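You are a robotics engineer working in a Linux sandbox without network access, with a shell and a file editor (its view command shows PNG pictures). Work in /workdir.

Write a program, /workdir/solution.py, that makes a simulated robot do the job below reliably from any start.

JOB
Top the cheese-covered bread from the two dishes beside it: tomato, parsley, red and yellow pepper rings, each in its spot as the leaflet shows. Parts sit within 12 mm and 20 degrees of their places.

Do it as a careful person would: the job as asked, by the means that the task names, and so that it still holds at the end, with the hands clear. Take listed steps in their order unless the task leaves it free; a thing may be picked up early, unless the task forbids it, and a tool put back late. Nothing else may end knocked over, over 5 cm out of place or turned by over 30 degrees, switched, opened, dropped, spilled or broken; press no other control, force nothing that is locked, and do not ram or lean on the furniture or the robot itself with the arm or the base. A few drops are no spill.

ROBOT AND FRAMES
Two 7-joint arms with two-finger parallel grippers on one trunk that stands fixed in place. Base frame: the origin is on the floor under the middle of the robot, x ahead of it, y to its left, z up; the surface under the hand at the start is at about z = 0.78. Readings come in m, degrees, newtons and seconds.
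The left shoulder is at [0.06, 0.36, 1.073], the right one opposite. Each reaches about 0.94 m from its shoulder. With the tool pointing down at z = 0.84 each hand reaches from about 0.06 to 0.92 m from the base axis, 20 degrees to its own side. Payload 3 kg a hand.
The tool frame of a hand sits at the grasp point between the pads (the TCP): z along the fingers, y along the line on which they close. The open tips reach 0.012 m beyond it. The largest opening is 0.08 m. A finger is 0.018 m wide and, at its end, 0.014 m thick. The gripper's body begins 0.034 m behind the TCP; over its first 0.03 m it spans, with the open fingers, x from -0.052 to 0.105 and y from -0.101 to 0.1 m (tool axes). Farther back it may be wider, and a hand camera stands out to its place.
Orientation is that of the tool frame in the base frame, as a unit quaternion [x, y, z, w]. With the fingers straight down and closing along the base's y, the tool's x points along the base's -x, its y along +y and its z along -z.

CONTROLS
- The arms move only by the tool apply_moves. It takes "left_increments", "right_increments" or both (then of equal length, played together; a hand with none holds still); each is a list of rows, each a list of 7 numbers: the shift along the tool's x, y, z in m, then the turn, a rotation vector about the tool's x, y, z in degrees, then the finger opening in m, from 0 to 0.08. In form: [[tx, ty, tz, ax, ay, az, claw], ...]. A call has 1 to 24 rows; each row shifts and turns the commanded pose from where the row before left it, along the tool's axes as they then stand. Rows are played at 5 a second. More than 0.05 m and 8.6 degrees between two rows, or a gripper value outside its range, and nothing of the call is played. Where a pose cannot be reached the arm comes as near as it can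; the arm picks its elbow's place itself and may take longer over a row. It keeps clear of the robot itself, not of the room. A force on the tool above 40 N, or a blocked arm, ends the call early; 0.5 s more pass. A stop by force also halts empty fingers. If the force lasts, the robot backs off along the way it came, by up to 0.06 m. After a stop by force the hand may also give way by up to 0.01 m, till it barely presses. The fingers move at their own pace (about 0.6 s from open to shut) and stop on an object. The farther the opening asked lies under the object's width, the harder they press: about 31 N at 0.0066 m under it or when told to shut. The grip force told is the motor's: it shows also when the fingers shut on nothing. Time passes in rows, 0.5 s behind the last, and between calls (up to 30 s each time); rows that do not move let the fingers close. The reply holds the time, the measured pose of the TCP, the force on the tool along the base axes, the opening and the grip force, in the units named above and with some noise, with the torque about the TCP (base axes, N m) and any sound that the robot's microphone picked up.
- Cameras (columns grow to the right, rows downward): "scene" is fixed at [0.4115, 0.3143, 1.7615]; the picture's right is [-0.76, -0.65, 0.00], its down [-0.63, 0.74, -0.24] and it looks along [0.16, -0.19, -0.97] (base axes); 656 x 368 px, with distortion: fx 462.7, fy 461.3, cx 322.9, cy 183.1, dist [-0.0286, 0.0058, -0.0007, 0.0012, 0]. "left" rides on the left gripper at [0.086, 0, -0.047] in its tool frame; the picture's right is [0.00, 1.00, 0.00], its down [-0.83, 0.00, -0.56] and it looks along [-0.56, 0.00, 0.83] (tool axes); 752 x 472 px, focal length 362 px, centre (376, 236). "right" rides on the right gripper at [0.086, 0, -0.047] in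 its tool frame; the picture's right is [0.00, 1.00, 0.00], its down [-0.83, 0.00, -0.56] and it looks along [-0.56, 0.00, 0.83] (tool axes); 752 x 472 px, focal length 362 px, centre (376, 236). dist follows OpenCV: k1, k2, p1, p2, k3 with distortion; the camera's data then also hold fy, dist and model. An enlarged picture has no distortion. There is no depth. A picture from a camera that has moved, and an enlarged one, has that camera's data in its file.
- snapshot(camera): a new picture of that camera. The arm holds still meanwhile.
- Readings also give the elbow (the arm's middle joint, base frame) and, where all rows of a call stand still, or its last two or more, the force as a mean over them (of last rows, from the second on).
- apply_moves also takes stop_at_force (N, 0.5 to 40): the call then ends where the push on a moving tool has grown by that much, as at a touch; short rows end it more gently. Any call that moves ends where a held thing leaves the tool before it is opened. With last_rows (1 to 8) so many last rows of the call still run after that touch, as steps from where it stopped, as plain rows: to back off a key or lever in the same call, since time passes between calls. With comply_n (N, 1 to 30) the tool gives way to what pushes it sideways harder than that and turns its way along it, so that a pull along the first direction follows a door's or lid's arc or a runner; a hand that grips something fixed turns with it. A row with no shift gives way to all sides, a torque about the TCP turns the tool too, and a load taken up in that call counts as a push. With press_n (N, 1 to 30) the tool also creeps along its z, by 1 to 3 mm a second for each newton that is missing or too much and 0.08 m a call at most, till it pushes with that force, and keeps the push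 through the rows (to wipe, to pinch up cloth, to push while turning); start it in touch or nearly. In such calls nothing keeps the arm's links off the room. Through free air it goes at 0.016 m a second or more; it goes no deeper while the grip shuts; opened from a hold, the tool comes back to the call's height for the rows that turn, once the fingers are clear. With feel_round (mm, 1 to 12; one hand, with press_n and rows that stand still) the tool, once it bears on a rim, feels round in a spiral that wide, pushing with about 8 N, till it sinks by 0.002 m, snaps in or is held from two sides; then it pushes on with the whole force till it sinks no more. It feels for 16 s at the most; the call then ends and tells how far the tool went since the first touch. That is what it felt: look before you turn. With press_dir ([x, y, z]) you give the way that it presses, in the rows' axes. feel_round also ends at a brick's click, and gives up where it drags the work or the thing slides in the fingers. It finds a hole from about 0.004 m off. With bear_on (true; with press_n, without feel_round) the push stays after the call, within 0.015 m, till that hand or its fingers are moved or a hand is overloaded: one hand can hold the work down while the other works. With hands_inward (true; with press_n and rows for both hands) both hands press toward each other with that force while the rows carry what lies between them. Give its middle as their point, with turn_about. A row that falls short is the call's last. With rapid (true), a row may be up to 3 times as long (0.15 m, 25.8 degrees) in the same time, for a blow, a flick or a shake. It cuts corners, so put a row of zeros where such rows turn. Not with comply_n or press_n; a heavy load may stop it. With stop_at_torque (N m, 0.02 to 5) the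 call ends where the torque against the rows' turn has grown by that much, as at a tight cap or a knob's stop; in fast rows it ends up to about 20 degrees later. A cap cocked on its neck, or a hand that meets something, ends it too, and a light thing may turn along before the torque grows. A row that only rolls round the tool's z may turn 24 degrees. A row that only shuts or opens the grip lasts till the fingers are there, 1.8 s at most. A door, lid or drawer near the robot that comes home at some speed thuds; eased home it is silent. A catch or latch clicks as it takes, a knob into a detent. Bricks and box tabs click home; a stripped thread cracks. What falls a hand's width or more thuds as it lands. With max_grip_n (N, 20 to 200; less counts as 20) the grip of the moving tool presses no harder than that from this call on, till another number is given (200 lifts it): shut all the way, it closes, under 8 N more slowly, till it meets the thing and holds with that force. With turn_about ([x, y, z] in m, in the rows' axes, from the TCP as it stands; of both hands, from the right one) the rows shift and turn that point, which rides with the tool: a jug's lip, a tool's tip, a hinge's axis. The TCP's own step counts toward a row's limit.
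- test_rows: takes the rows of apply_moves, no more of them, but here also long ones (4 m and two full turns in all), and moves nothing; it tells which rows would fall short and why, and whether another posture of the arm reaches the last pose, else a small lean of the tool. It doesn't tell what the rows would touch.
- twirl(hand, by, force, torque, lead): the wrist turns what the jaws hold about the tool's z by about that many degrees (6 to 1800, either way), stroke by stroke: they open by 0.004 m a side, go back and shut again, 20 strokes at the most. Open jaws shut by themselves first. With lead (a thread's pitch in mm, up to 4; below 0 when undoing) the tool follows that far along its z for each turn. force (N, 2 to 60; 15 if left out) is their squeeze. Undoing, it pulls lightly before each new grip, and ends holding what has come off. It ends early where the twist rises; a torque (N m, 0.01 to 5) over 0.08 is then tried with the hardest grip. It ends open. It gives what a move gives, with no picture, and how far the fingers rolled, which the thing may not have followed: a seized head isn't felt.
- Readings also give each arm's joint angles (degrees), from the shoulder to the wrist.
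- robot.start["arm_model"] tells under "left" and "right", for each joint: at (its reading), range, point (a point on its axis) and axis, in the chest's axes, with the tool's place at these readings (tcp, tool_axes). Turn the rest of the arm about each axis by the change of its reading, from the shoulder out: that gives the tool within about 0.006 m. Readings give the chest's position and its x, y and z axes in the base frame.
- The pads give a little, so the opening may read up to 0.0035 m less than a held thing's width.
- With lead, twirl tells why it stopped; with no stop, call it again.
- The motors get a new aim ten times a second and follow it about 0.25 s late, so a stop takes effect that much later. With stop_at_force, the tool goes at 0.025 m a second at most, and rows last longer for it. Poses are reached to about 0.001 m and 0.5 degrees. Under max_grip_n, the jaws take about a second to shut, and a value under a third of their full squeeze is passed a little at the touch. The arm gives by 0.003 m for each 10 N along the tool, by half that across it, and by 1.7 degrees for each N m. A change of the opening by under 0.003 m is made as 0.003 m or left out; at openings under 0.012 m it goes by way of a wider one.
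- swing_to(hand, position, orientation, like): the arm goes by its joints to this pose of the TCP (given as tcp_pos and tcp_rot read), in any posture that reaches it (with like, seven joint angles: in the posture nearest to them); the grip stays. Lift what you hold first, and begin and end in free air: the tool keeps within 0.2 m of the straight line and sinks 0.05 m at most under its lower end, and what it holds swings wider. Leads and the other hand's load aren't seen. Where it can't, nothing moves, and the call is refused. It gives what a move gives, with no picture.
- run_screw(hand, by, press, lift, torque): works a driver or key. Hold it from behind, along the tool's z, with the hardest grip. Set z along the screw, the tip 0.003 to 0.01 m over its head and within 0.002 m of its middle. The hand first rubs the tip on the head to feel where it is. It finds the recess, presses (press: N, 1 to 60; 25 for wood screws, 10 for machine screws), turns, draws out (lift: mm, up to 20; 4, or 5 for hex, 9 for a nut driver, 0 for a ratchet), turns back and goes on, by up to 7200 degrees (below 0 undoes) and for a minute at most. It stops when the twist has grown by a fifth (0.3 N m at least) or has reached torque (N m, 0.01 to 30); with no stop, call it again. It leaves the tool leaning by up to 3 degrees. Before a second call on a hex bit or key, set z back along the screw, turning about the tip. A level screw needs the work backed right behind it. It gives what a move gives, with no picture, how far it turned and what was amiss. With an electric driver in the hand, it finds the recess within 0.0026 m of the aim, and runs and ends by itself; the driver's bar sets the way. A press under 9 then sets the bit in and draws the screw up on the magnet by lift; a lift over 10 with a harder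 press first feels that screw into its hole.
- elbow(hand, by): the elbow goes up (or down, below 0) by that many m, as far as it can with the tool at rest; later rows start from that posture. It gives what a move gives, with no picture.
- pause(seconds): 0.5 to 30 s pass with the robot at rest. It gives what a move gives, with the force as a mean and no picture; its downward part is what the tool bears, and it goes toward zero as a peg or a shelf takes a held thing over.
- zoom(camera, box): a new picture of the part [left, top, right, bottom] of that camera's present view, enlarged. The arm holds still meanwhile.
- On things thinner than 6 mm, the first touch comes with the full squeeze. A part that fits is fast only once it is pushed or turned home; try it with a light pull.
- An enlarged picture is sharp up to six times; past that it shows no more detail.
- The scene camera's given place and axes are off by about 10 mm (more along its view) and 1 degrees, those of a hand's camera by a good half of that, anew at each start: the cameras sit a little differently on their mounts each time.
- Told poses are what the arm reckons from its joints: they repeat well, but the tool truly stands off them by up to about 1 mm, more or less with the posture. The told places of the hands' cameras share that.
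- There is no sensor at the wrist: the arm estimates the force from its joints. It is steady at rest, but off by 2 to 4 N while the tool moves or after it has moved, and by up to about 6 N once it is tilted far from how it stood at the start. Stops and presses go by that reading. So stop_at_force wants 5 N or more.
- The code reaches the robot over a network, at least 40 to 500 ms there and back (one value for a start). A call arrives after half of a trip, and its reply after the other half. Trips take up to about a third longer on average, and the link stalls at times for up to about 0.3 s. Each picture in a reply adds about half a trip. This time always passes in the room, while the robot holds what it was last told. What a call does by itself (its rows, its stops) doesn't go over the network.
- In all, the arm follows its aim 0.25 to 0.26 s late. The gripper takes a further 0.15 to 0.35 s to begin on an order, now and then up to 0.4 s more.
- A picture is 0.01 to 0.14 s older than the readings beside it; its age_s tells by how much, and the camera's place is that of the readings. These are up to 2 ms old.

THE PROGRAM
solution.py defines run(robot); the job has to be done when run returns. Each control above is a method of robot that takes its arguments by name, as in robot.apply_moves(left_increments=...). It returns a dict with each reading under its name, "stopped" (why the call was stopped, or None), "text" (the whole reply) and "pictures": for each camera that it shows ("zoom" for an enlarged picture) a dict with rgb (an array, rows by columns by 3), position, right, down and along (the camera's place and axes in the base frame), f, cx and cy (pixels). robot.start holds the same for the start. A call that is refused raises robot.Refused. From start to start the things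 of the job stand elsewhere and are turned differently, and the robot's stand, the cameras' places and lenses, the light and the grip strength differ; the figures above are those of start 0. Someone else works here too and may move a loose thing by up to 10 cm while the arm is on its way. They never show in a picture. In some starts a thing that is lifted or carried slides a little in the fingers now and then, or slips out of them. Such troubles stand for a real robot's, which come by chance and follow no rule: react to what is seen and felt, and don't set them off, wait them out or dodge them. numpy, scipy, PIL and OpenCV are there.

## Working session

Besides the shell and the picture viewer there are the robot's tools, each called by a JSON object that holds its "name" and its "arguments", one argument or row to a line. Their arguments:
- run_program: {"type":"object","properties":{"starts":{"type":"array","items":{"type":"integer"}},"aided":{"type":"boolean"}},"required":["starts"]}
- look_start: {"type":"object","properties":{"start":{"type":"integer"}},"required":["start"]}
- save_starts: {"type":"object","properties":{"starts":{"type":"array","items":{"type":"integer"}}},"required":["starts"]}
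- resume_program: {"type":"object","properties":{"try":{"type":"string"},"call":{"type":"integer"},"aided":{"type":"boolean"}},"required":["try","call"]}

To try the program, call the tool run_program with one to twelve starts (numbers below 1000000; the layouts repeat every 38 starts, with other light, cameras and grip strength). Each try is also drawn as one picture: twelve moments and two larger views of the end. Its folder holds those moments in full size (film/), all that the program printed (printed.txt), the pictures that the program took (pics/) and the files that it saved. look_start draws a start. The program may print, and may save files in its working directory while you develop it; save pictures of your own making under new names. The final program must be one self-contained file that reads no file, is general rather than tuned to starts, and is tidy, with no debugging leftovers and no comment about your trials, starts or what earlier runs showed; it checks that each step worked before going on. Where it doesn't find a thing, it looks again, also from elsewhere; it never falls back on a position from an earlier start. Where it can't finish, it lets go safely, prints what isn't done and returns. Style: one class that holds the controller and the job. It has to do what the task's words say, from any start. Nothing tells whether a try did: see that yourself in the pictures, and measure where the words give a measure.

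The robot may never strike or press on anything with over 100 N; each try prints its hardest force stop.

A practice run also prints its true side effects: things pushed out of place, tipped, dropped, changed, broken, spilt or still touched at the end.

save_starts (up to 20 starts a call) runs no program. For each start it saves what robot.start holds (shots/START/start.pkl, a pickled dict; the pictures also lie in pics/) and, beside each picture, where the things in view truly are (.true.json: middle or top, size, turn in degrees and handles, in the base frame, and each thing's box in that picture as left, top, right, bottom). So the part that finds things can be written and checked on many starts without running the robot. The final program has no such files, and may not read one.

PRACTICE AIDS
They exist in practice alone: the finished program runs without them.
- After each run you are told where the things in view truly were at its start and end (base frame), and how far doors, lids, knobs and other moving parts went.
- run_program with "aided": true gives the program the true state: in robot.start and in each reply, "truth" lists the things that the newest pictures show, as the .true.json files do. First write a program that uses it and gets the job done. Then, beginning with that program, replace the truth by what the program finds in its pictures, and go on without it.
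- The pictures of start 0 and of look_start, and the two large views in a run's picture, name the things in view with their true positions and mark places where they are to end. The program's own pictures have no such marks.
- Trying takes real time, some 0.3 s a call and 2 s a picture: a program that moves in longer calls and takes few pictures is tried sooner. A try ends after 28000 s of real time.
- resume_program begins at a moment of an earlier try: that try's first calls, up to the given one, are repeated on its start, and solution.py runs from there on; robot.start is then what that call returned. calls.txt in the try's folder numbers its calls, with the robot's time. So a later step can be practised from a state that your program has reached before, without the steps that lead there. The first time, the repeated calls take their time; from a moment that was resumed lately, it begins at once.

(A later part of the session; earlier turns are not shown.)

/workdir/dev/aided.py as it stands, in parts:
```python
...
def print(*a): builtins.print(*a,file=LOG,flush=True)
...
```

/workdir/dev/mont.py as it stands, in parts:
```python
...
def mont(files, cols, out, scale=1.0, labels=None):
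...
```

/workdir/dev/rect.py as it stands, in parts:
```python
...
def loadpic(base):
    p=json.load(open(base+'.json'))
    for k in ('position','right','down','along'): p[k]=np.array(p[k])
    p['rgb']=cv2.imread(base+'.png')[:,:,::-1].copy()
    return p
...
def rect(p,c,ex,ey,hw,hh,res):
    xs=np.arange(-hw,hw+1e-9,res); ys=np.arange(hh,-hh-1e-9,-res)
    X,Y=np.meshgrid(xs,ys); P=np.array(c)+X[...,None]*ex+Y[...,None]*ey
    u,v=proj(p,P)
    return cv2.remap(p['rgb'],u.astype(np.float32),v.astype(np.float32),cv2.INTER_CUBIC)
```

```bash
cd /workdir && ls && ls dev runs && cat dev/aided.py
```

```text
dev
pics
runs
shots
solution.py
start0
dev:
a.png
aided.py
gl.py
griptest.py
lib.py
mont.py
rect.py
scene0.png
scene1.png

runs:
003_start10
003_start23
004_start0
005_start0
006_start23
006_start8
007_start0
008_start0
008_start7
009_start0
009_start13
009_start14
009_start7
010_start0
011_start0
012_start0
013_start0
013_start14
013_start16
013_start7
014_start0
014_start14
014_start16
014_start38
014_start45
014_start51
014_start52
014_start53
014_start54
014_start7
015_start14
015_start16
015_start38
015_start45
015_start54
016_start0
017_start14
017_start38
017_start45
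017_start54
018_start0
018_start14
018_start54
019_start12
019_start19
019_start23
019_start3
019_start5
019_start8
020_start8
import pickle
from dataclasses import dataclass
import numpy as np, cv2
from scipy.spatial.transform import Rotation

TABLE=0.78; DISH_FLOOR=0.784; BOARD_TOP=0.796; BREAD_TOP=0.814
SHOULDER={'left':np.array([0.06,0.36,1.073]),'right':np.array([0.06,-0.36,1.073])}
SIDE={'left':1,'right':-1}; OTHER={'left':'right','right':'left'}
CAMERA=np.array([0.086,0,-0.047])
@dataclass
class Kind:
    name:str; size:tuple; height:float; period:float; squeeze:float; tip:float
TOMATO=Kind('tomato',(0.031,0.031),0.009,120,0.0029,0.002)
RED=Kind('red pepper',(0.032,0.032),0.009,120,0.0013,0.002)
YELLOW=Kind('yellow pepper',(0.032,0.032),0.009,120,0.0013,0.002)
GREEN=Kind('green pepper',(0.032,0.032),0.009,120,0.0013,0.002)
TUFT=Kind('tuft',(0.023,0.020),0.014,360,0.0025,0.0035)
RECIPE=[(TOMATO,(0,0)),(RED,(-.033,.033)),(RED,(.033,-.033)),(YELLOW,(.033,.033)),(YELLOW,(-.033,-.033)),
        (TUFT,(0,.0395)),(TUFT,(0,-.0395)),(TUFT,(-.04,0)),(TUFT,(.04,0))]
def wrap(a,p=360): return (a+p/2)%p-p/2
def heading(a): return np.array([np.cos(np.radians(a)),np.sin(np.radians(a))])
def bearing(v): return np.degrees(np.arctan2(v[1],v[0]))
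def spin(a):
    c,s=heading(a); return np.array([[c,-s],[s,c]])
def axes(az,lean):
    (c,s),(k,l)=heading(az),heading(lean)
    return np.array([[-c*k,-s,-c*l],[-s*k,c,-s*l],[l,0,-k]])
@dataclass(eq=False)
class Place:
    xy:np.ndarray; yaw:float; z:float=TABLE; kind:Kind=None
    def out(s,p): return s.xy+np.asarray(p)@spin(s.yaw).T
    def into(s,p): return (np.asarray(p)-s.xy)@spin(s.yaw)
BODY=np.array([[x,y*s,z] for x,y,z in ((.035,.101,-.034),(-.035,.101,-.034),(-.052,.05,-.034),(.105,.035,-.034),(.035,.105,-.1),(-.035,.105,-.1),(.06,.06,-.25),(-.06,.06,-.25)) for s in (1,-1)])
FINGERS=np.array([[x,y] for x in (-.009,-.0045,0,.0045,.009) for y in (0,.007,.014)])
class Job:
    def __init__(s,robot):
        s.robot=robot; s.state=robot.start; s.gap={'left':.08,'right':.08}; s.parked=set(); s.truth=robot.start['truth']; s.shots=[]; s.n=0
        s.known={}
    def pose(s,h):
        p=np.array(s.state[h+'_tcp_pos']); R=Rotation.from_quat(s.state[h+'_tcp_rot']).as_matrix()
        az=bearing(R[:2,1])-90; mid=bearing(p-SHOULDER[h])-45*SIDE[h]
        return np.array([*p,mid+wrap(az-mid),np.degrees(np.arcsin(R[2,0]))])
    def rows(s,h,poses,step,turn):
        a=s.pose(h); p=a[:3]; R=Rotation.from_quat(s.state[h+'_tcp_rot']).as_matrix(); rows=[]
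        for b in poses:
            n=max(1,int(np.ceil(max(np.linalg.norm((b-a)[:3])/step,np.hypot(*(b-a)[3:])/turn))))
            for t in np.arange(1,n+1)/n:
                q=a+t*(b-a); Q=axes(*q[3:])
                rows.append([*(R.T@(q[:3]-p)).tolist(),*Rotation.from_matrix(R.T@Q).as_rotvec(degrees=True).tolist(),s.gap[h]])
                p,R=q[:3],Q
            a=b
        return rows
    def play(s,h,rows,**k):
        s.state=s.robot.apply_moves(**{h+'_increments':rows},**k); s.truth=s.state.get('truth') or s.truth
        if s.state['stopped']: print('   STOP',s.state['stopped'])
        return not s.state['stopped']
    def move(s,h,poses,step=.04,**k):
        s.parked.discard(h)
        rows=s.rows(h,poses,step,7)+[[0]*6+[s.gap[h]]]
        for i in range(0,len(rows),24):
            if not s.play(h,rows[i:i+24],**k): return False
        e=s.pose(h)-poses[-1]
        if np.linalg.norm(e[:3])>.004 or abs(e[3:]).max()>2: print('   SHORT',e.round(3),s.state['text'][-300:]); return False
        return True
    def reachable(s,h,poses):
        rows=s.rows(h,poses,.3,60)
        if len(rows)>24: return False
        t=s.robot.test_rows(**{h+'_increments':rows})['text']; s.why=t
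        return 'short' not in t
    def fingers(s,h,gap):
        s.gap[h]=float(gap); s.play(h,[[0]*6+[s.gap[h]]])
    def stretch(s,h,q):
        z=axes(*q[3:])[:,2]; v=q[:3]-.207*z-SHOULDER[h]; along=v@z
        return np.hypot(along,np.sqrt(v@v-along**2)-.088)
    def strain(s,h,q):
        d=s.stretch(h,q); roll=abs((q[3]-bearing(q[:3]-SHOULDER[h]))*SIDE[h]+45)
        if d>.714 or d<.17 or roll>155: return np.inf
        return max(0,d-.69)*100+max(0,.26-d)*40+max(0,roll-110)/25
    def leaflet_gap(s,q):
        P=q[:3]+BODY@axes(*q[3:]).T; xy=s.leaflet.into(P[:,:2]); h=P[:,2]-TABLE
        return np.maximum.reduce([.45*h-.89*xy[:,1],abs(xy[:,0])-.22,h-.27]).min()
    def route(s,h,a,b,z):
        z=max(z,min(a[2],b[2]))
        up,over=a.copy(),b.copy(); up[2]=max(a[2],z); over[2]=max(b[2],z)
        S=SHOULDER[h][:2]; way=[up]
        for t in (1/3,2/3):
            q=up+t*(over-up); r=np.linalg.norm(q[:2]-S); least=min(.33,np.linalg.norm(a[:2]-S)*(1-t)+np.linalg.norm(b[:2]-S)*t+.03)
            if r<least: q[:2]=S+(q[:2]-S)*least/r
            way.append(q)
        return way+[over,b]
    def park(s,h):
        if h in s.parked: return
        a=s.pose(h); az=70*SIDE[h]
        b=np.array([*(SHOULDER[h][:2]+.4*heading(az)),1.15,az,0])
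        if not s.move(h,s.route(h,a,b,1.15)): print('park failed')
        s.parked.add(h)
    def travel(s,h,b,then=()):
        s.park(OTHER[h]); a=s.pose(h)
        for z in (.87,.95,1.12):
            way=s.route(h,a,b,z)
            if all(s.leaflet_gap(p+t*(q-p))>.01 for p,q in zip(way,way[1:]) for t in (0,.25,.5,.75)):
                if s.reachable(h,way+list(then)): return way
                if a[2]>z and b[2]>z: break
        return None
    def width(s,kind,az,yaw):
        return np.hypot(*(np.array(kind.size)*heading(az+90-yaw)))
    def grasp(s,part,az,lean,lift=0):
        c,l=heading(lean); z=part.z+part.kind.tip+.012*c+.009*l
        return np.array([*(part.xy+heading(az)*(z-part.z-part.kind.height/2)*l/c),z+lift,az,lean])
    def room(s,part,az,gap,others):
        P=FINGERS+[0,gap/2]; P=part.xy+np.vstack([P,-P])@spin(az).T
        r=min([np.linalg.norm(P-o.xy,axis=1).min()-o.kind.size[0]/2 for o in others]+[.01])
        rim=.01
        if part.z==DISH_FLOOR:
            d=min(s.dishes,key=lambda d:np.linalg.norm(d.xy-part.xy))
            rim=min(rim,(np.array([.080,.085])+part.kind.tip-abs(d.into(P))).min())
        return r,rim
    def options(s,part,spot):
        kind=part.kind; others=[p for p in s.parts if p is not part]; out=[]
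        for az0 in np.arange(0,180,7.5):
            best=None
            for shift in (0,.002,.004):
                v=np.array(spot); v=v*(1+shift/max(np.linalg.norm(v),.01))
                goal=Place(s.bread.out(v),s.bread.yaw,BREAD_TOP,kind); w=s.width(kind,s.bread.yaw+az0,goal.yaw)
                r=s.room(goal,goal.yaw+az0,w+.003,others)[0]
                c=max(0,.004-r)*1500+shift*400
                if r>0 and (best is None or c<best[0]): best=(c,goal,v,w)
            if best is None: continue
            c,goal,v,w=best
            for turn in wrap(goal.yaw-part.yaw,kind.period)+kind.period*np.array([-1,0,1]):
                r,rim=s.room(part,goal.yaw+az0-turn,w+.007,others)
                if r<0: continue
                c2=c+max(0,.004-r)*1000+max(0,.002-rim)*700+abs(turn)/90
                for h in SIDE:
                    for az in goal.yaw+az0+180*np.arange(-1,3):
                        for lean in (0,12,20,26):
                            a,b=s.grasp(part,az-turn,lean),s.grasp(goal,az,lean,.001)
                            c3=c2+lean/8+s.strain(h,a)+s.strain(h,b)+(h in s.parked)*1.5+abs(a[3]-s.pose_now[h][3])/360
                            if np.isfinite(c3):
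                                g=min(s.leaflet_gap(a),s.leaflet_gap(b))
                                if g>0: out.append((c3+max(0,.02-g)*150,h,a,b,v,w))
        return out
    def plan(s,parts,spot):
        s.pose_now={h:s.pose(h) for h in SIDE}
        opts=sorted([(*o,p) for p in parts for o in s.options(p,spot)],key=lambda o:o[0]); tried=[]
        for c,h,a,b,v,w,p in opts:
            if any(h==h2 and p is p2 and abs(a[3:]-a2[3:]).max()<10 and abs(b[3]-b2[3])<10 for h2,p2,a2,b2 in tried): continue
            tried.append((h,p,a,b))
            if len(tried)>40: break
            carry=s.route(h,a,b,b[2]+.03)
            way=s.travel(h,a+[0,0,.06,0,0],[a]+carry+[b+[0,0,.06,0,0]])
            if way: print('  plan',len(opts),len(tried),'cost %.1f'%c,h,a.round(3),b.round(3),v); return h,way,a,b,v,w,p
            print('   no',h,a[3:].round(),b[3:].round(),getattr(s,'why','')[:150])
    def look(s,h,tag):
        r=s.robot.snapshot(camera=h); s.truth=r['truth']
        s.shots.append(dict(tag=tag,cam=h,truth=s.truth,state={k:v for k,v in s.state.items() if k not in('truth','pictures','text','arm_model')}))
        s.sync()
    def sync(s,quiet=False):
        for name in set(x['name'] for x in s.truth):
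            new=[x for x in s.truth if x['name']==name]; old=s.known.get(name,[])
            if len(new)<len(old):
                keep=list(old)
                for x in new: keep.remove(min(keep,key=lambda o:np.linalg.norm(np.subtract(o['centre'],x['centre']))))
                new=new+keep
            for x in new:
                if old and min(np.linalg.norm(np.subtract(o['centre'],x['centre'])) for o in old)>.0025 and not quiet: print('     changed:',name,x['centre'],x.get('yaw'),x.get('tilt'))
            s.known[name]=new
        T=lambda n:[x for k,v in s.known.items() if n in k for x in v]
        P=lambda x,k=None:Place(np.array(x['centre'][:2]),x['yaw'],round(x['foot_top_z'][0],3),k)
        s.bread=P(T('covered')[0]); L=P(T('leaflet')[0]); s.leaflet=Place(L.out([0,-.0965]),L.yaw)
        s.dishes=[P(x) for x in T(' dish')]
        s.parts=[P(x,k) for k in (TOMATO,RED,YELLOW,GREEN,TUFT) for x in T(k.name+(' slice' if k is TOMATO else ' ring' if k is not TUFT else ''))]
        if not T('pepper dish'):
            r=[p for p in s.parts if p.kind in (RED,YELLOW) and p.z<.79]
            if not hasattr(s,'pd'): s.pd=Place(r[0].xy-spin(r[0].yaw-3.5)@[-.05,-.035],r[0].yaw-3.5)
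            s.dishes.append(s.pd)
    def view(s,h,xy,tag,height,offs,leans):
        for off in offs:
            for lean in leans:
                az=bearing(xy-SHOULDER[h][:2])+off; R=axes(az,lean)
                along=R@np.array([-.42,0,.907]); cam=np.array([*xy,.8])+along*height/along[2]
                q=np.array([*(cam-R@CAMERA),az,lean])
                if np.isfinite(s.strain(h,q)) and s.leaflet_gap(q)>.03:
                    way=s.travel(h,q)
                    if way and s.move(h,way): s.look(h,tag); return True
        print('no view',tag)
    def transfer(s,kind,spot,parts):
        plan=s.plan(parts,spot)
        if not plan: print('NO PLAN'); return
        h,way,a,b,v,w,p=plan; s.gap[h]=w+.007
        if not s.move(h,way): return
        s.look(h,'hover')
        q=min([x for x in s.parts if x.kind is kind],key=lambda x:np.linalg.norm(x.xy-p.xy))
        if np.linalg.norm(q.xy-p.xy)>.004: print('  MOVED'); return
        s.move(h,[a+[0,0,.005,0,0]],.015); s.move(h,[a]); 
        e1=s.pose(h)-a
        g=s.state[h+'_finger_gap']; s.fingers(h,g-round(g-w+kind.squeeze,3)+.00029)
        f=lambda:'%.1f@%.1f'%(s.state[h+'_finger_gap']*1000,s.state[h+'_grip_force'])
        print('  grip ask %.1f'%(s.gap[h]*1000),f(),'err',(e1[:3]*1000).round(1),s.state[h+'_ft_force'])
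        over=b+[0,0,.03,0,0]
        ok=s.move(h,s.route(h,a,over,over[2]),.025)
        s.look(h,'carry')
        q=min([x for k,v in s.known.items() if kind.name in k for x in v],key=lambda x:np.linalg.norm(np.array(x['centre'])-s.pose(h)[:3]))
        print('  carried',f(),'in hand',(axes(*s.pose(h)[3:]).T@(q['centre']-s.pose(h)[:3])*1000).round(0),q['tilt'])
        if s.state[h+'_grip_force']<.6:
            print('  LOST'); s.fingers(h,w+.007); s.move(h,[s.pose(h)+[0,0,.05,0,0]]); s.look(h,'lost'); return
        b=s.grasp(Place(s.bread.out(v),s.bread.yaw,BREAD_TOP,kind),*b[3:],.001)
        if not ok: s.move(h,s.route(h,s.pose(h),b+[0,0,.03,0,0],over[2]),.025)
        s.move(h,[b+[0,0,.03,0,0],b+[0,0,.005,0,0]],.015); s.move(h,[b]); e1=s.pose(h)-b
        s.fingers(h,w+.003)
        s.move(h,[b+[0,0,.015,0,0],b+[0,0,.06,0,0]],.02)
        s.look(h,'placed'); print('  place err',(e1[:3]*1000).round(1))
    def seated(s,kind,spot):
        for p in s.parts:
            if p.kind is kind and np.linalg.norm(s.bread.into(p.xy)-spot)<.007 and abs(wrap(p.yaw-s.bread.yaw,kind.period))<12: return p
    def run(s):
        s.sync()
        s.park('left'); s.park('right'); s.look('scene','parked')
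        for h in SIDE:
            for height,offs in ((.33,(0,30,-30)),(.24,(-70,-50,-30)),(.17,(60,40,20))):
                s.view(h,s.bread.xy,'calib',height,offs,(10,0,20,-15,-30))
            for d in list(s.dishes):
                if h==min(SIDE,key=lambda k:abs(np.linalg.norm(d.xy-SHOULDER[k][:2])-.45)): s.view(h,d.xy,'dish',.26,(0,30,-30),(20,10,0,-15,-30))
        for kind,spot in RECIPE:
            for k in range(4):
                if s.seated(kind,spot): break
                print(kind.name,spot,'t',s.state['clock'])
                done=[s.seated(*r) for r in RECIPE]
                free=[p for p in s.parts if p.kind is kind and p not in done]
                on=[p for p in free if p.z>.79]
                s.transfer(kind,spot,on or free)
        for h in SIDE: s.park(h)
        s.look('scene','end')
        for p in s.parts:
            if p.kind is not GREEN: print(p.kind.name,(s.bread.into(p.xy)*1000).round(0),wrap(p.yaw-s.bread.yaw,p.kind.period),p.z)
import builtins
LOG=open('log.txt','w')
def print(*a): builtins.print(*a,file=LOG,flush=True)
def run(robot):
    j=Job(robot)
    try: j.run()
    finally: pickle.dump(j.shots,open('shots.pkl','wb'))
```

```bash
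cd /workdir && cat dev/rect.py dev/mont.py && ls runs/019_start3/pics | head -100 && nproc && free -g
```

```text
import numpy as np, cv2, json
def loadpic(base):
    p=json.load(open(base+'.json'))
    for k in ('position','right','down','along'): p[k]=np.array(p[k])
    p['rgb']=cv2.imread(base+'.png')[:,:,::-1].copy()
    return p
def proj(p,P):
    d=np.asarray(P)-p['position']; z=d@p['along']; x=d@p['right']/z; y=d@p['down']/z
    if 'dist' in p:
        k1,k2,p1,p2,k3=p['dist']; r=x*x+y*y; g=1+k1*r+k2*r*r+k3*r**3
        x,y=x*g+2*p1*x*y+p2*(r+2*x*x),y*g+p1*(r+2*y*y)+2*p2*x*y
    return p['cx']+p['f']*x,p['cy']+p.get('fy',p['f'])*y
def rect(p,c,ex,ey,hw,hh,res):
    xs=np.arange(-hw,hw+1e-9,res); ys=np.arange(hh,-hh-1e-9,-res)
    X,Y=np.meshgrid(xs,ys); P=np.array(c)+X[...,None]*ex+Y[...,None]*ey
    u,v=proj(p,P)
    return cv2.remap(p['rgb'],u.astype(np.float32),v.astype(np.float32),cv2.INTER_CUBIC)
import cv2, numpy as np, sys
def mont(files, cols, out, scale=1.0, labels=None):
    ims=[]
    for i,f in enumerate(files):
        im=cv2.imread(f) if isinstance(f,str) else f.copy()
        if scale!=1: im=cv2.resize(im,None,fx=scale,fy=scale,interpolation=cv2.INTER_AREA if scale<1 else cv2.INTER_CUBIC)
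        if labels: cv2.putText(im,str(labels[i]),(5,22),0,0.7,(255,0,255),2)
        ims.append(im)
    h=max(i.shape[0] for i in ims); w=max(i.shape[1] for i in ims)
    rows=(len(ims)+cols-1)//cols
    M=np.zeros((rows*h,cols*w,3),np.uint8)
    for i,im in enumerate(ims):
        M[(i//cols)*h:(i//cols)*h+im.shape[0],(i%cols)*w:(i%cols)*w+im.shape[1]]=im
    cv2.imwrite(out,M)
000_left.json
000_left.png
000_right.json
000_right.png
000_scene.json
000_scene.png
004_scene.json
004_scene.png
009_left.json
009_left.png
013_left.json
013_left.png
017_left.json
017_left.png
020_left.json
020_left.png
027_right.json
027_right.png
030_right.json
030_right.png
035_right.json
035_right.png
038_right.json
038_right.png
042_right.json
042_right.png
049_right.json
049_right.png
055_right.json
055_right.png
063_left.json
063_left.png
070_left.json
070_left.png
076_left.json
076_left.png
081_left.json
081_left.png
087_left.json
087_left.png
094_left.json
094_left.png
098_left.json
098_left.png
104_left.json
104_left.png
109_left.json
109_left.png
113_left.json
113_left.png
118_left.json
118_left.png
124_left.json
124_left.png
128_left.json
128_left.png
133_left.json
133_left.png
139_left.json
139_left.png
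142_left.json
142_left.png
148_left.json
148_left.png
154_left.json
154_left.png
157_left.json
157_left.png
163_left.json
163_left.png
168_left.json
168_left.png
172_left.json
172_left.png
177_left.json
177_left.png
183_left.json
183_left.png
186_scene.json
186_scene.png
2
               total        used        free      shared  buff/cache   available
Mem:               3           0           3           0           0           3
Swap:              0           0           0
```

```bash
cd /workdir && python -c "
import sys; sys.path.insert(0,'dev')
from mont import mont
import glob
fs=[sorted(glob.glob(f'runs/019_start{k}/pics/*scene.png'))[1] for k in (3,5,8,12,19,23)]
mont(fs,2,'dev/a.png',1.0,[3,5,8,12,19,23])
fs=sorted(glob.glob('runs/019_start3/pics/*[t].png'))[2:14]
mont(fs,3,'dev/b.png',0.7,[f[-13:] for f in fs])
"; cat runs/019_start3/pics/004_scene.json; cat runs/019_start3/pics/009_left.json; cat shots/3/pics/000_scene.true.json | head -c 3000
```

```text
{"position": [0.3035, 0.2957, 1.8864], "right": [-0.838, -0.5457, 0.0], "down": [-0.4961, 0.7618, -0.4166], "along": [0.2273, -0.3491, -0.9091], "f": 485.1, "cx": 322.9, "cy": 183.1, "fy": 483.6, "dist": [-0.0286, 0.0058, -0.0007, 0.0012, 0], "model": "radial", "age_s": 0.127}{"position": [0.4883, -0.0767, 1.1308], "right": [0.713, 0.7013, -0.0019], "down": [0.6405, -0.6501, 0.4087], "along": [0.2853, -0.2926, -0.9126], "f": 361.6, "cx": 376.0, "cy": 236.0, "age_s": 0.048}{"time_s": 0.0, "things": [{"name": "red pepper ring", "centre": [0.774, 0.072, 0.788], "size": [0.032, 0.032, 0.009], "yaw": -138.0, "tilt": 0, "foot_top_z": [0.784, 0.793], "box": [203, 189, 217, 202]}, {"name": "red pepper ring", "centre": [0.777, -0.012, 0.788], "size": [0.032, 0.032, 0.009], "yaw": 109.0, "tilt": 0, "foot_top_z": [0.784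, 0.793], "box": [224, 162, 238, 175]}, {"name": "yellow pepper ring", "centre": [0.737, -0.045, 0.788], "size": [0.032, 0.032, 0.009], "yaw": 64.0, "tilt": 0, "foot_top_z": [0.784, 0.793], "box": [245, 160, 259, 173]}, {"name": "yellow pepper ring", "centre": [0.734, 0.043, 0.788], "size": [0.032, 0.032, 0.009], "yaw": -66.0, "tilt": 0, "foot_top_z": [0.784, 0.793], "box": [223, 188, 237, 202]}, {"name": "curly parsley tuft", "centre": [0.404, -0.235, 0.791], "size": [0.023, 0.02, 0.014], "yaw": -90.0, "tilt": 0, "foot_top_z": [0.784, 0.798], "box": [403, 173, 411, 182]}, {"name": "curly parsley tuft", "centre": [0.319, -0.302, 0.791], "size": [0.023, 0.02, 0.014], "yaw": -148.0, "tilt": 0, "foot_top_z": [0.784, 0.798], "box": [446, 172, 455, 180]}, {"name": "curly parsley tuft", "centre": [0.454, -0.292, 0.791], "size": [0.023, 0.02, 0.014], "yaw": -180.0, "tilt": 0, "foot_top_z": [0.784, 0.798], "box": [397, 147, 406, 155]}, {"name": "curly parsley tuft", "centre": [0.371, -0.357, 0.791], "size": [0.023, 0.02, 0.014], "yaw": 106.0, "tilt": 0, "foot_top_z": [0.784, 0.798], "box": [438, 144, 447, 153]}, {"name": "cherry tomato slice", "centre": [0.411, -0.322, 0.788], "size": [0.031, 0.031, 0.009], "yaw": -161.0, "tilt": 0, "foot_top_z": [0.784, 0.793], "box": [415, 145, 428, 157]}, {"name": "square garnish dish", "centre": [0.387, -0.297, 0.785], "size": [0.18, 0.19, 0.011], "yaw": -141.0, "tilt": 0, "foot_top_z": [0.78, 0.791], "box": [384, 129, 467, 201]}, {"name": "pizza leaflet", "centre": [0.634, -0.396, 0.913], "size": [0.42, 0.193, 0.265], "yaw": -134.0, "tilt": 0, "foot_top_z": [0.78, 1.045], "box": [273, -8, 455, 135]}, {"name": "cheese-covered bread", "centre": [0.549, -0.139, 0.805], "size": [0.117, 0.113, 0.018], "yaw": -135.0, "tilt": 0, "foot_top_z": [0.796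, 0.814], "box": [309, 151, 364, 200]}, {"name": "small pizza board", "centre": [0.549, -0.139, 0.788], "size": [0.218, 0.188, 0.016], "yaw": -135.0, "tilt": 0, "foot_top_z": [0.78, 0.796], "box": [286, 138, 387, 220]}]}
```

View /workdir/dev/a.png

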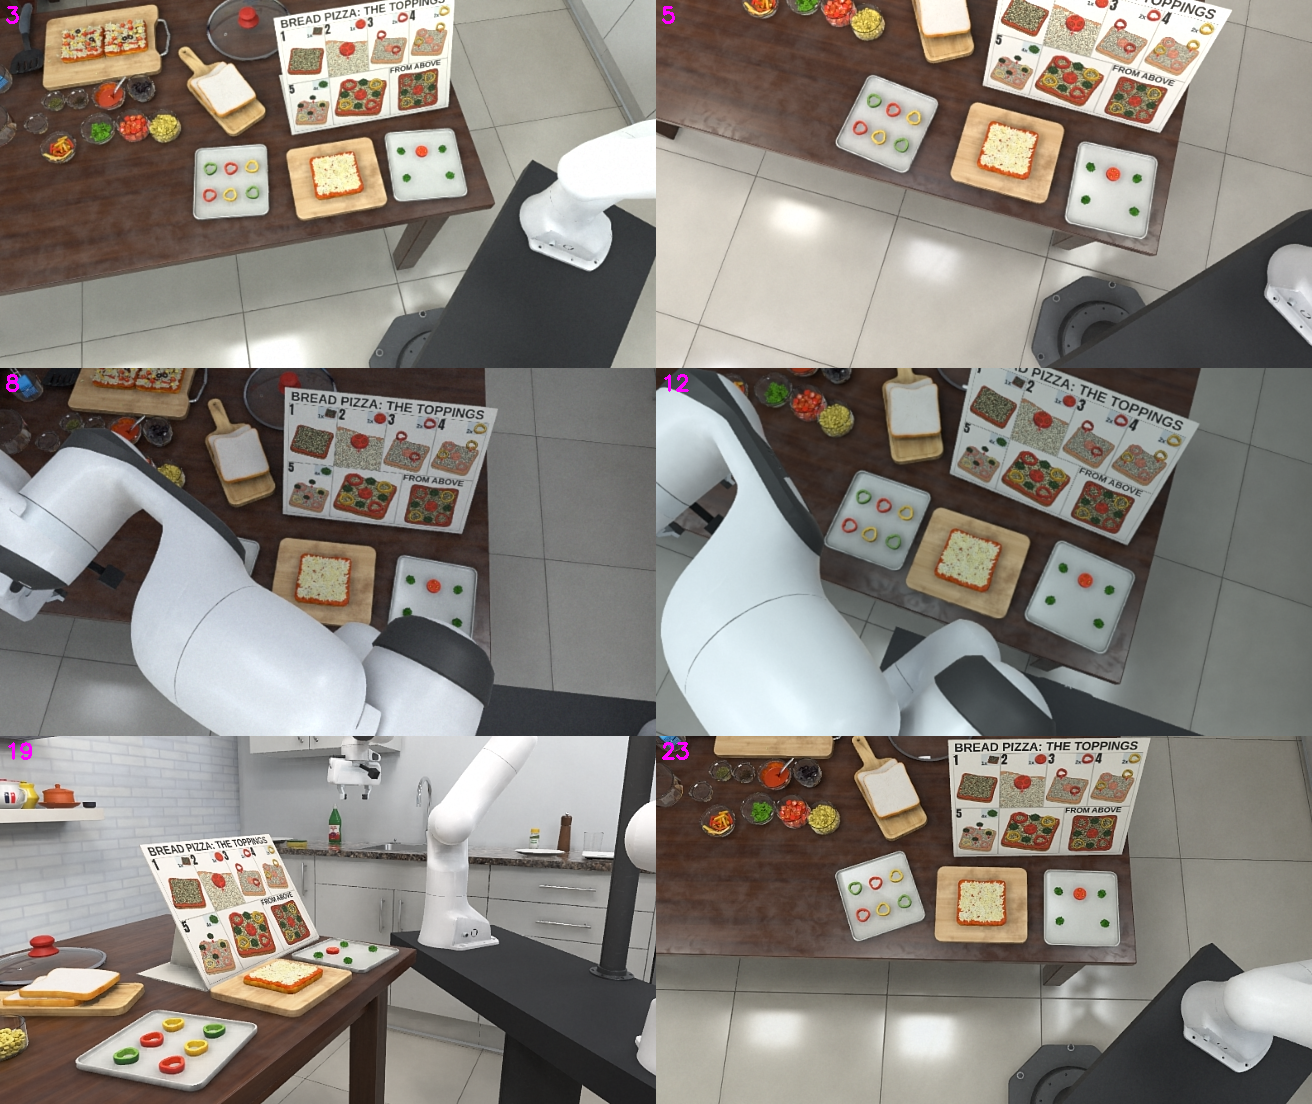

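View /workdir/dev/b.png

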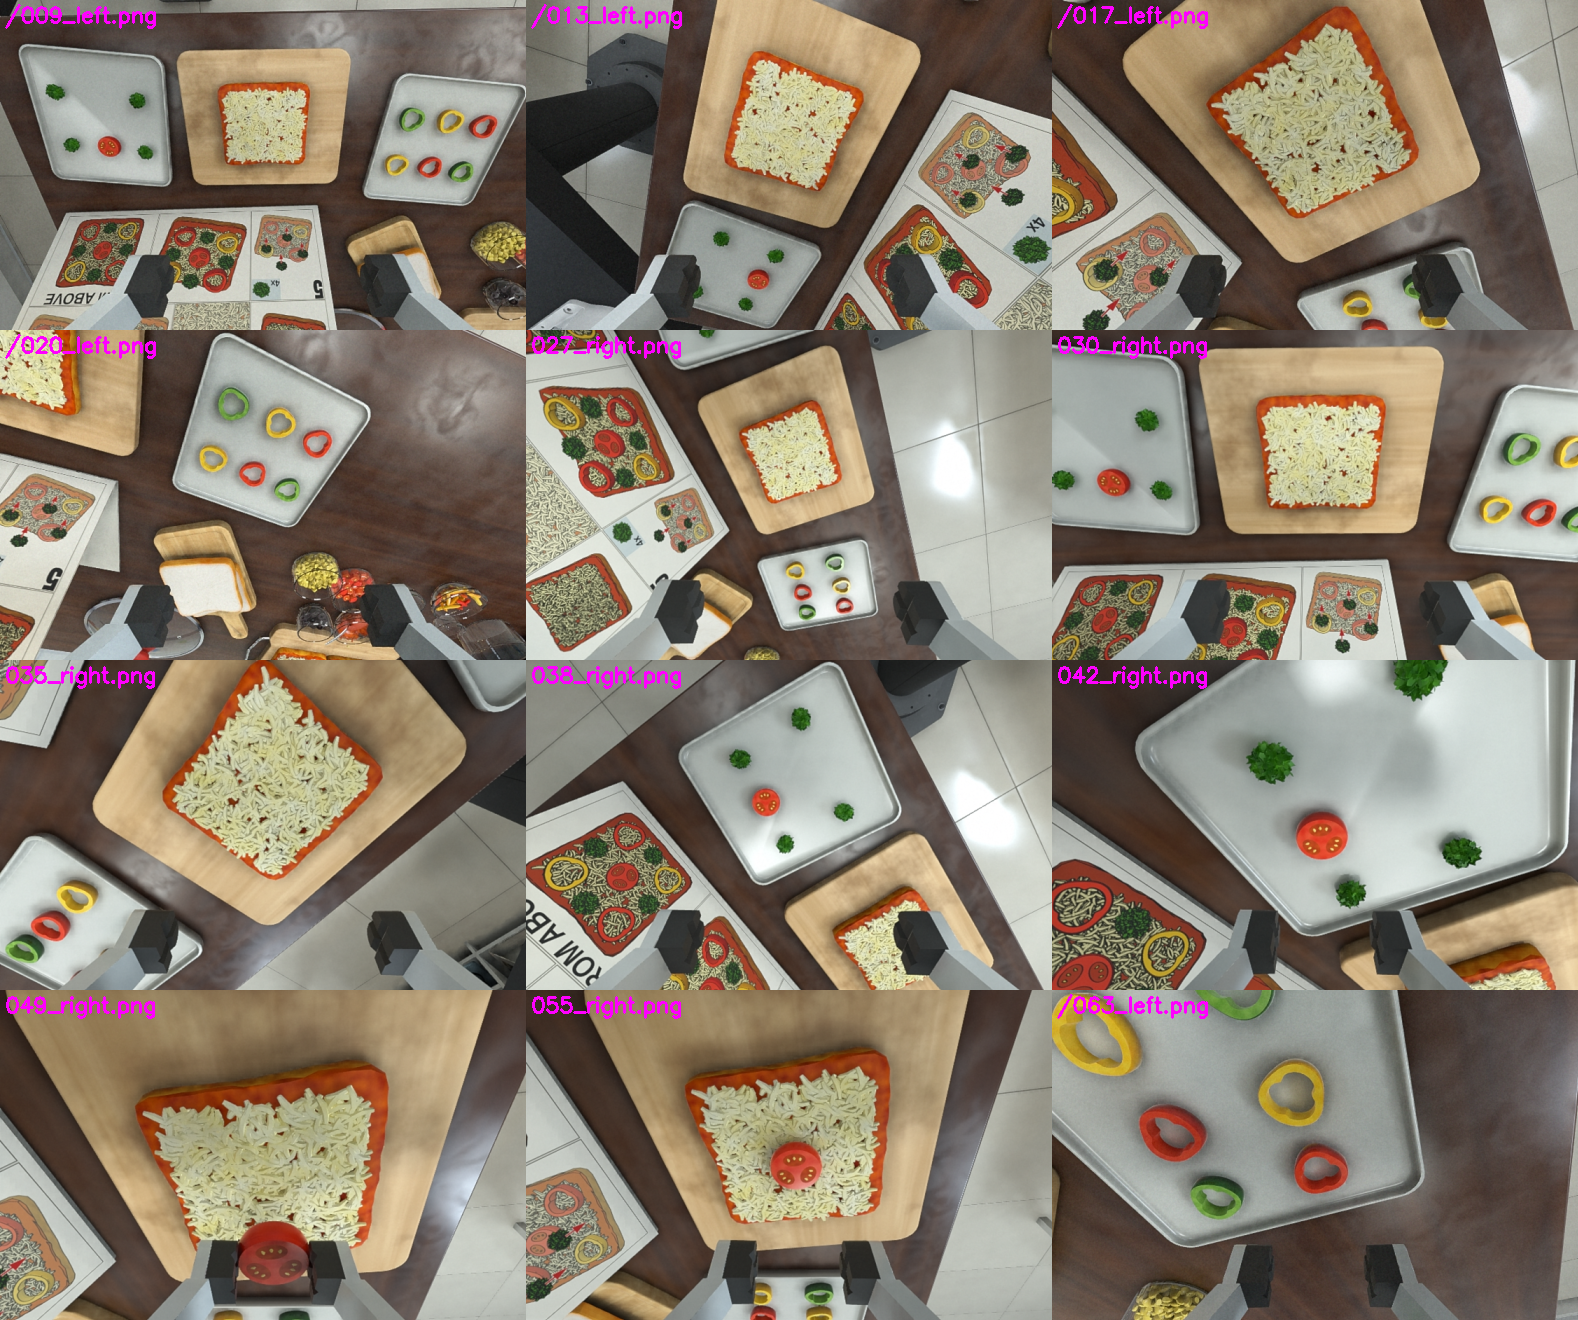

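```bash
cd /workdir && cat > dev/data.py <<'E'
import pickle, glob, numpy as np, sys
sys.path.insert(0,'/workdir/dev')
from rect import *
from mont import mont
RUNS=['010_start0']+[f'019_start{k}' for k in (3,5,8,12,19,23)]
def load(run):
    S=pickle.load(open(f'/workdir/runs/{run}/shots.pkl','rb'))
    fs=[f[:-4] for f in sorted(glob.glob(f'/workdir/runs/{run}/pics/*.png')) if not f.split('/')[-1].startswith('000')]
    assert len(fs)==len(S),(len(fs),len(S))
    for s,f in zip(S,fs): s['file']=f; s['run']=run
    return S
def pic(s): return loadpic(s['file'])
def T(s,name): return [t for t in s['truth'] if name in t['name']]
E
python -c "
import sys; sys.path.insert(0,'dev')
from data import *
for r in RUNS:
    S=load(r); print(r,len(S),' '.join(s['tag'][:2]+s['cam'][0] for s in S))
P=pickle.load(open('runs/005_start0/parts.pkl','rb')); print(type(P),len(P)); x=P[0]; print(type(x), x.keys() if isinstance(x,dict) else [type(i) for i in x])
"; python -c "import cv2; print(cv2.__version__, hasattr(cv2,'SIFT_create'))"
```

```text
010_start0 55 pas cal cal cal dil car car car dir hor car plr hol cal pll hol cal pll hol cal pll hol cal lol hol cal lol hol cal lol hol cal lol hol cal lol hol cal lol hol cal lol hol cal pll hol cal pll hol cal pll hol cal pll ens
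019_start3 37 pas cal cal cal dil car car car dir hor car plr hol cal pll hol cal pll hol cal pll hol cal pll hol cal pll hol cal pll hol cal pll hol cal pll ens
019_start5 34 pas cal cal cal dil car car car dir hor car plr hol cal pll hol cal pll hol cal pll hol cal pll hol cal pll hol cal pll hol cal pll ens
019_start8 22 pas cal cal cal dil dil car car car hor car plr hol cal pll hol cal pll hor car plr ens
019_start12 22 pas cal cal cal dil dil car car car hor car plr hor car plr hor car plr hor car plr ens
019_start19 37 pas cal cal cal dil car car car dir hor car plr hol cal pll hol cal pll hol cal pll hol cal pll hol cal pll hol cal pll hol cal pll hol cal pll ens
019_start23 37 pas cal cal cal dil car car car dir hor car plr hol cal pll hol cal pll hol cal pll hol cal pll hol cal pll hol cal pll hor car plr hor car plr ens
<class 'list'> 11
<class 'tuple'> [<class 'dict'>, <class 'dict'>]
4.12.0 True
```

```bash
cd /workdir && python -c "
import sys; sys.path.insert(0,'dev')
from data import *
P=pickle.load(open('runs/005_start0/parts.pkl','rb'))
ims=[];lab=[]
for a,b in P:
    t,p=(a,b) if 'name' in a else (b,a)
    for k in ('position','right','down','along'): p[k]=np.array(p[k])
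    y=np.radians(t['yaw']); ex=np.array([np.cos(y),np.sin(y),0]); ey=np.array([-ex[1],ex[0],0])
    c=np.array(t['centre']); c[2]=t['foot_top_z'][1]-(0.005 if 'tuft' in t['name'] else 0)
    d=p['position']-c
    print(t['name'],t['yaw'],p['rgb'].shape,p['f'],d.round(3))
    im=rect(p,c,ex,ey,.028,.028,.00015)[:,:,::-1]; ims.append(np.ascontiguousarray(im)); lab.append(t['name'][:8])
mont(ims,4,'dev/a.png',1.0,lab)
"
```

```text
red pepper ring -104.0 (472, 752, 3) 1939.6 [0.001 0.    0.195]
red pepper ring 142.0 (472, 752, 3) 2107.2 [-0.032  0.044  0.195]
yellow pepper ring 98.0 (472, 752, 3) 2032.0 [-0.018  0.089  0.195]
yellow pepper ring -33.0 (472, 752, 3) 1928.7 [ 0.    -0.     0.196]
green pepper ring -155.0 (472, 752, 3) 1928.7 [-0.    -0.001  0.196]
green pepper ring 154.0 (472, 752, 3) 2158.3 [-0.056 -0.041  0.195]
curly parsley tuft -85.0 (472, 752, 3) 1896.5 [0.039 0.032 0.199]
curly parsley tuft -143.0 (472, 752, 3) 2107.2 [0.118 0.105 0.198]
curly parsley tuft -175.0 (472, 752, 3) 2266.2 [-0.016  0.085  0.198]
curly parsley tuft 111.0 (472, 752, 3) 2245.9 [0.062 0.156 0.198]
cherry tomato slice -156.0 (472, 752, 3) 2275.8 [0.025 0.118 0.198]
```

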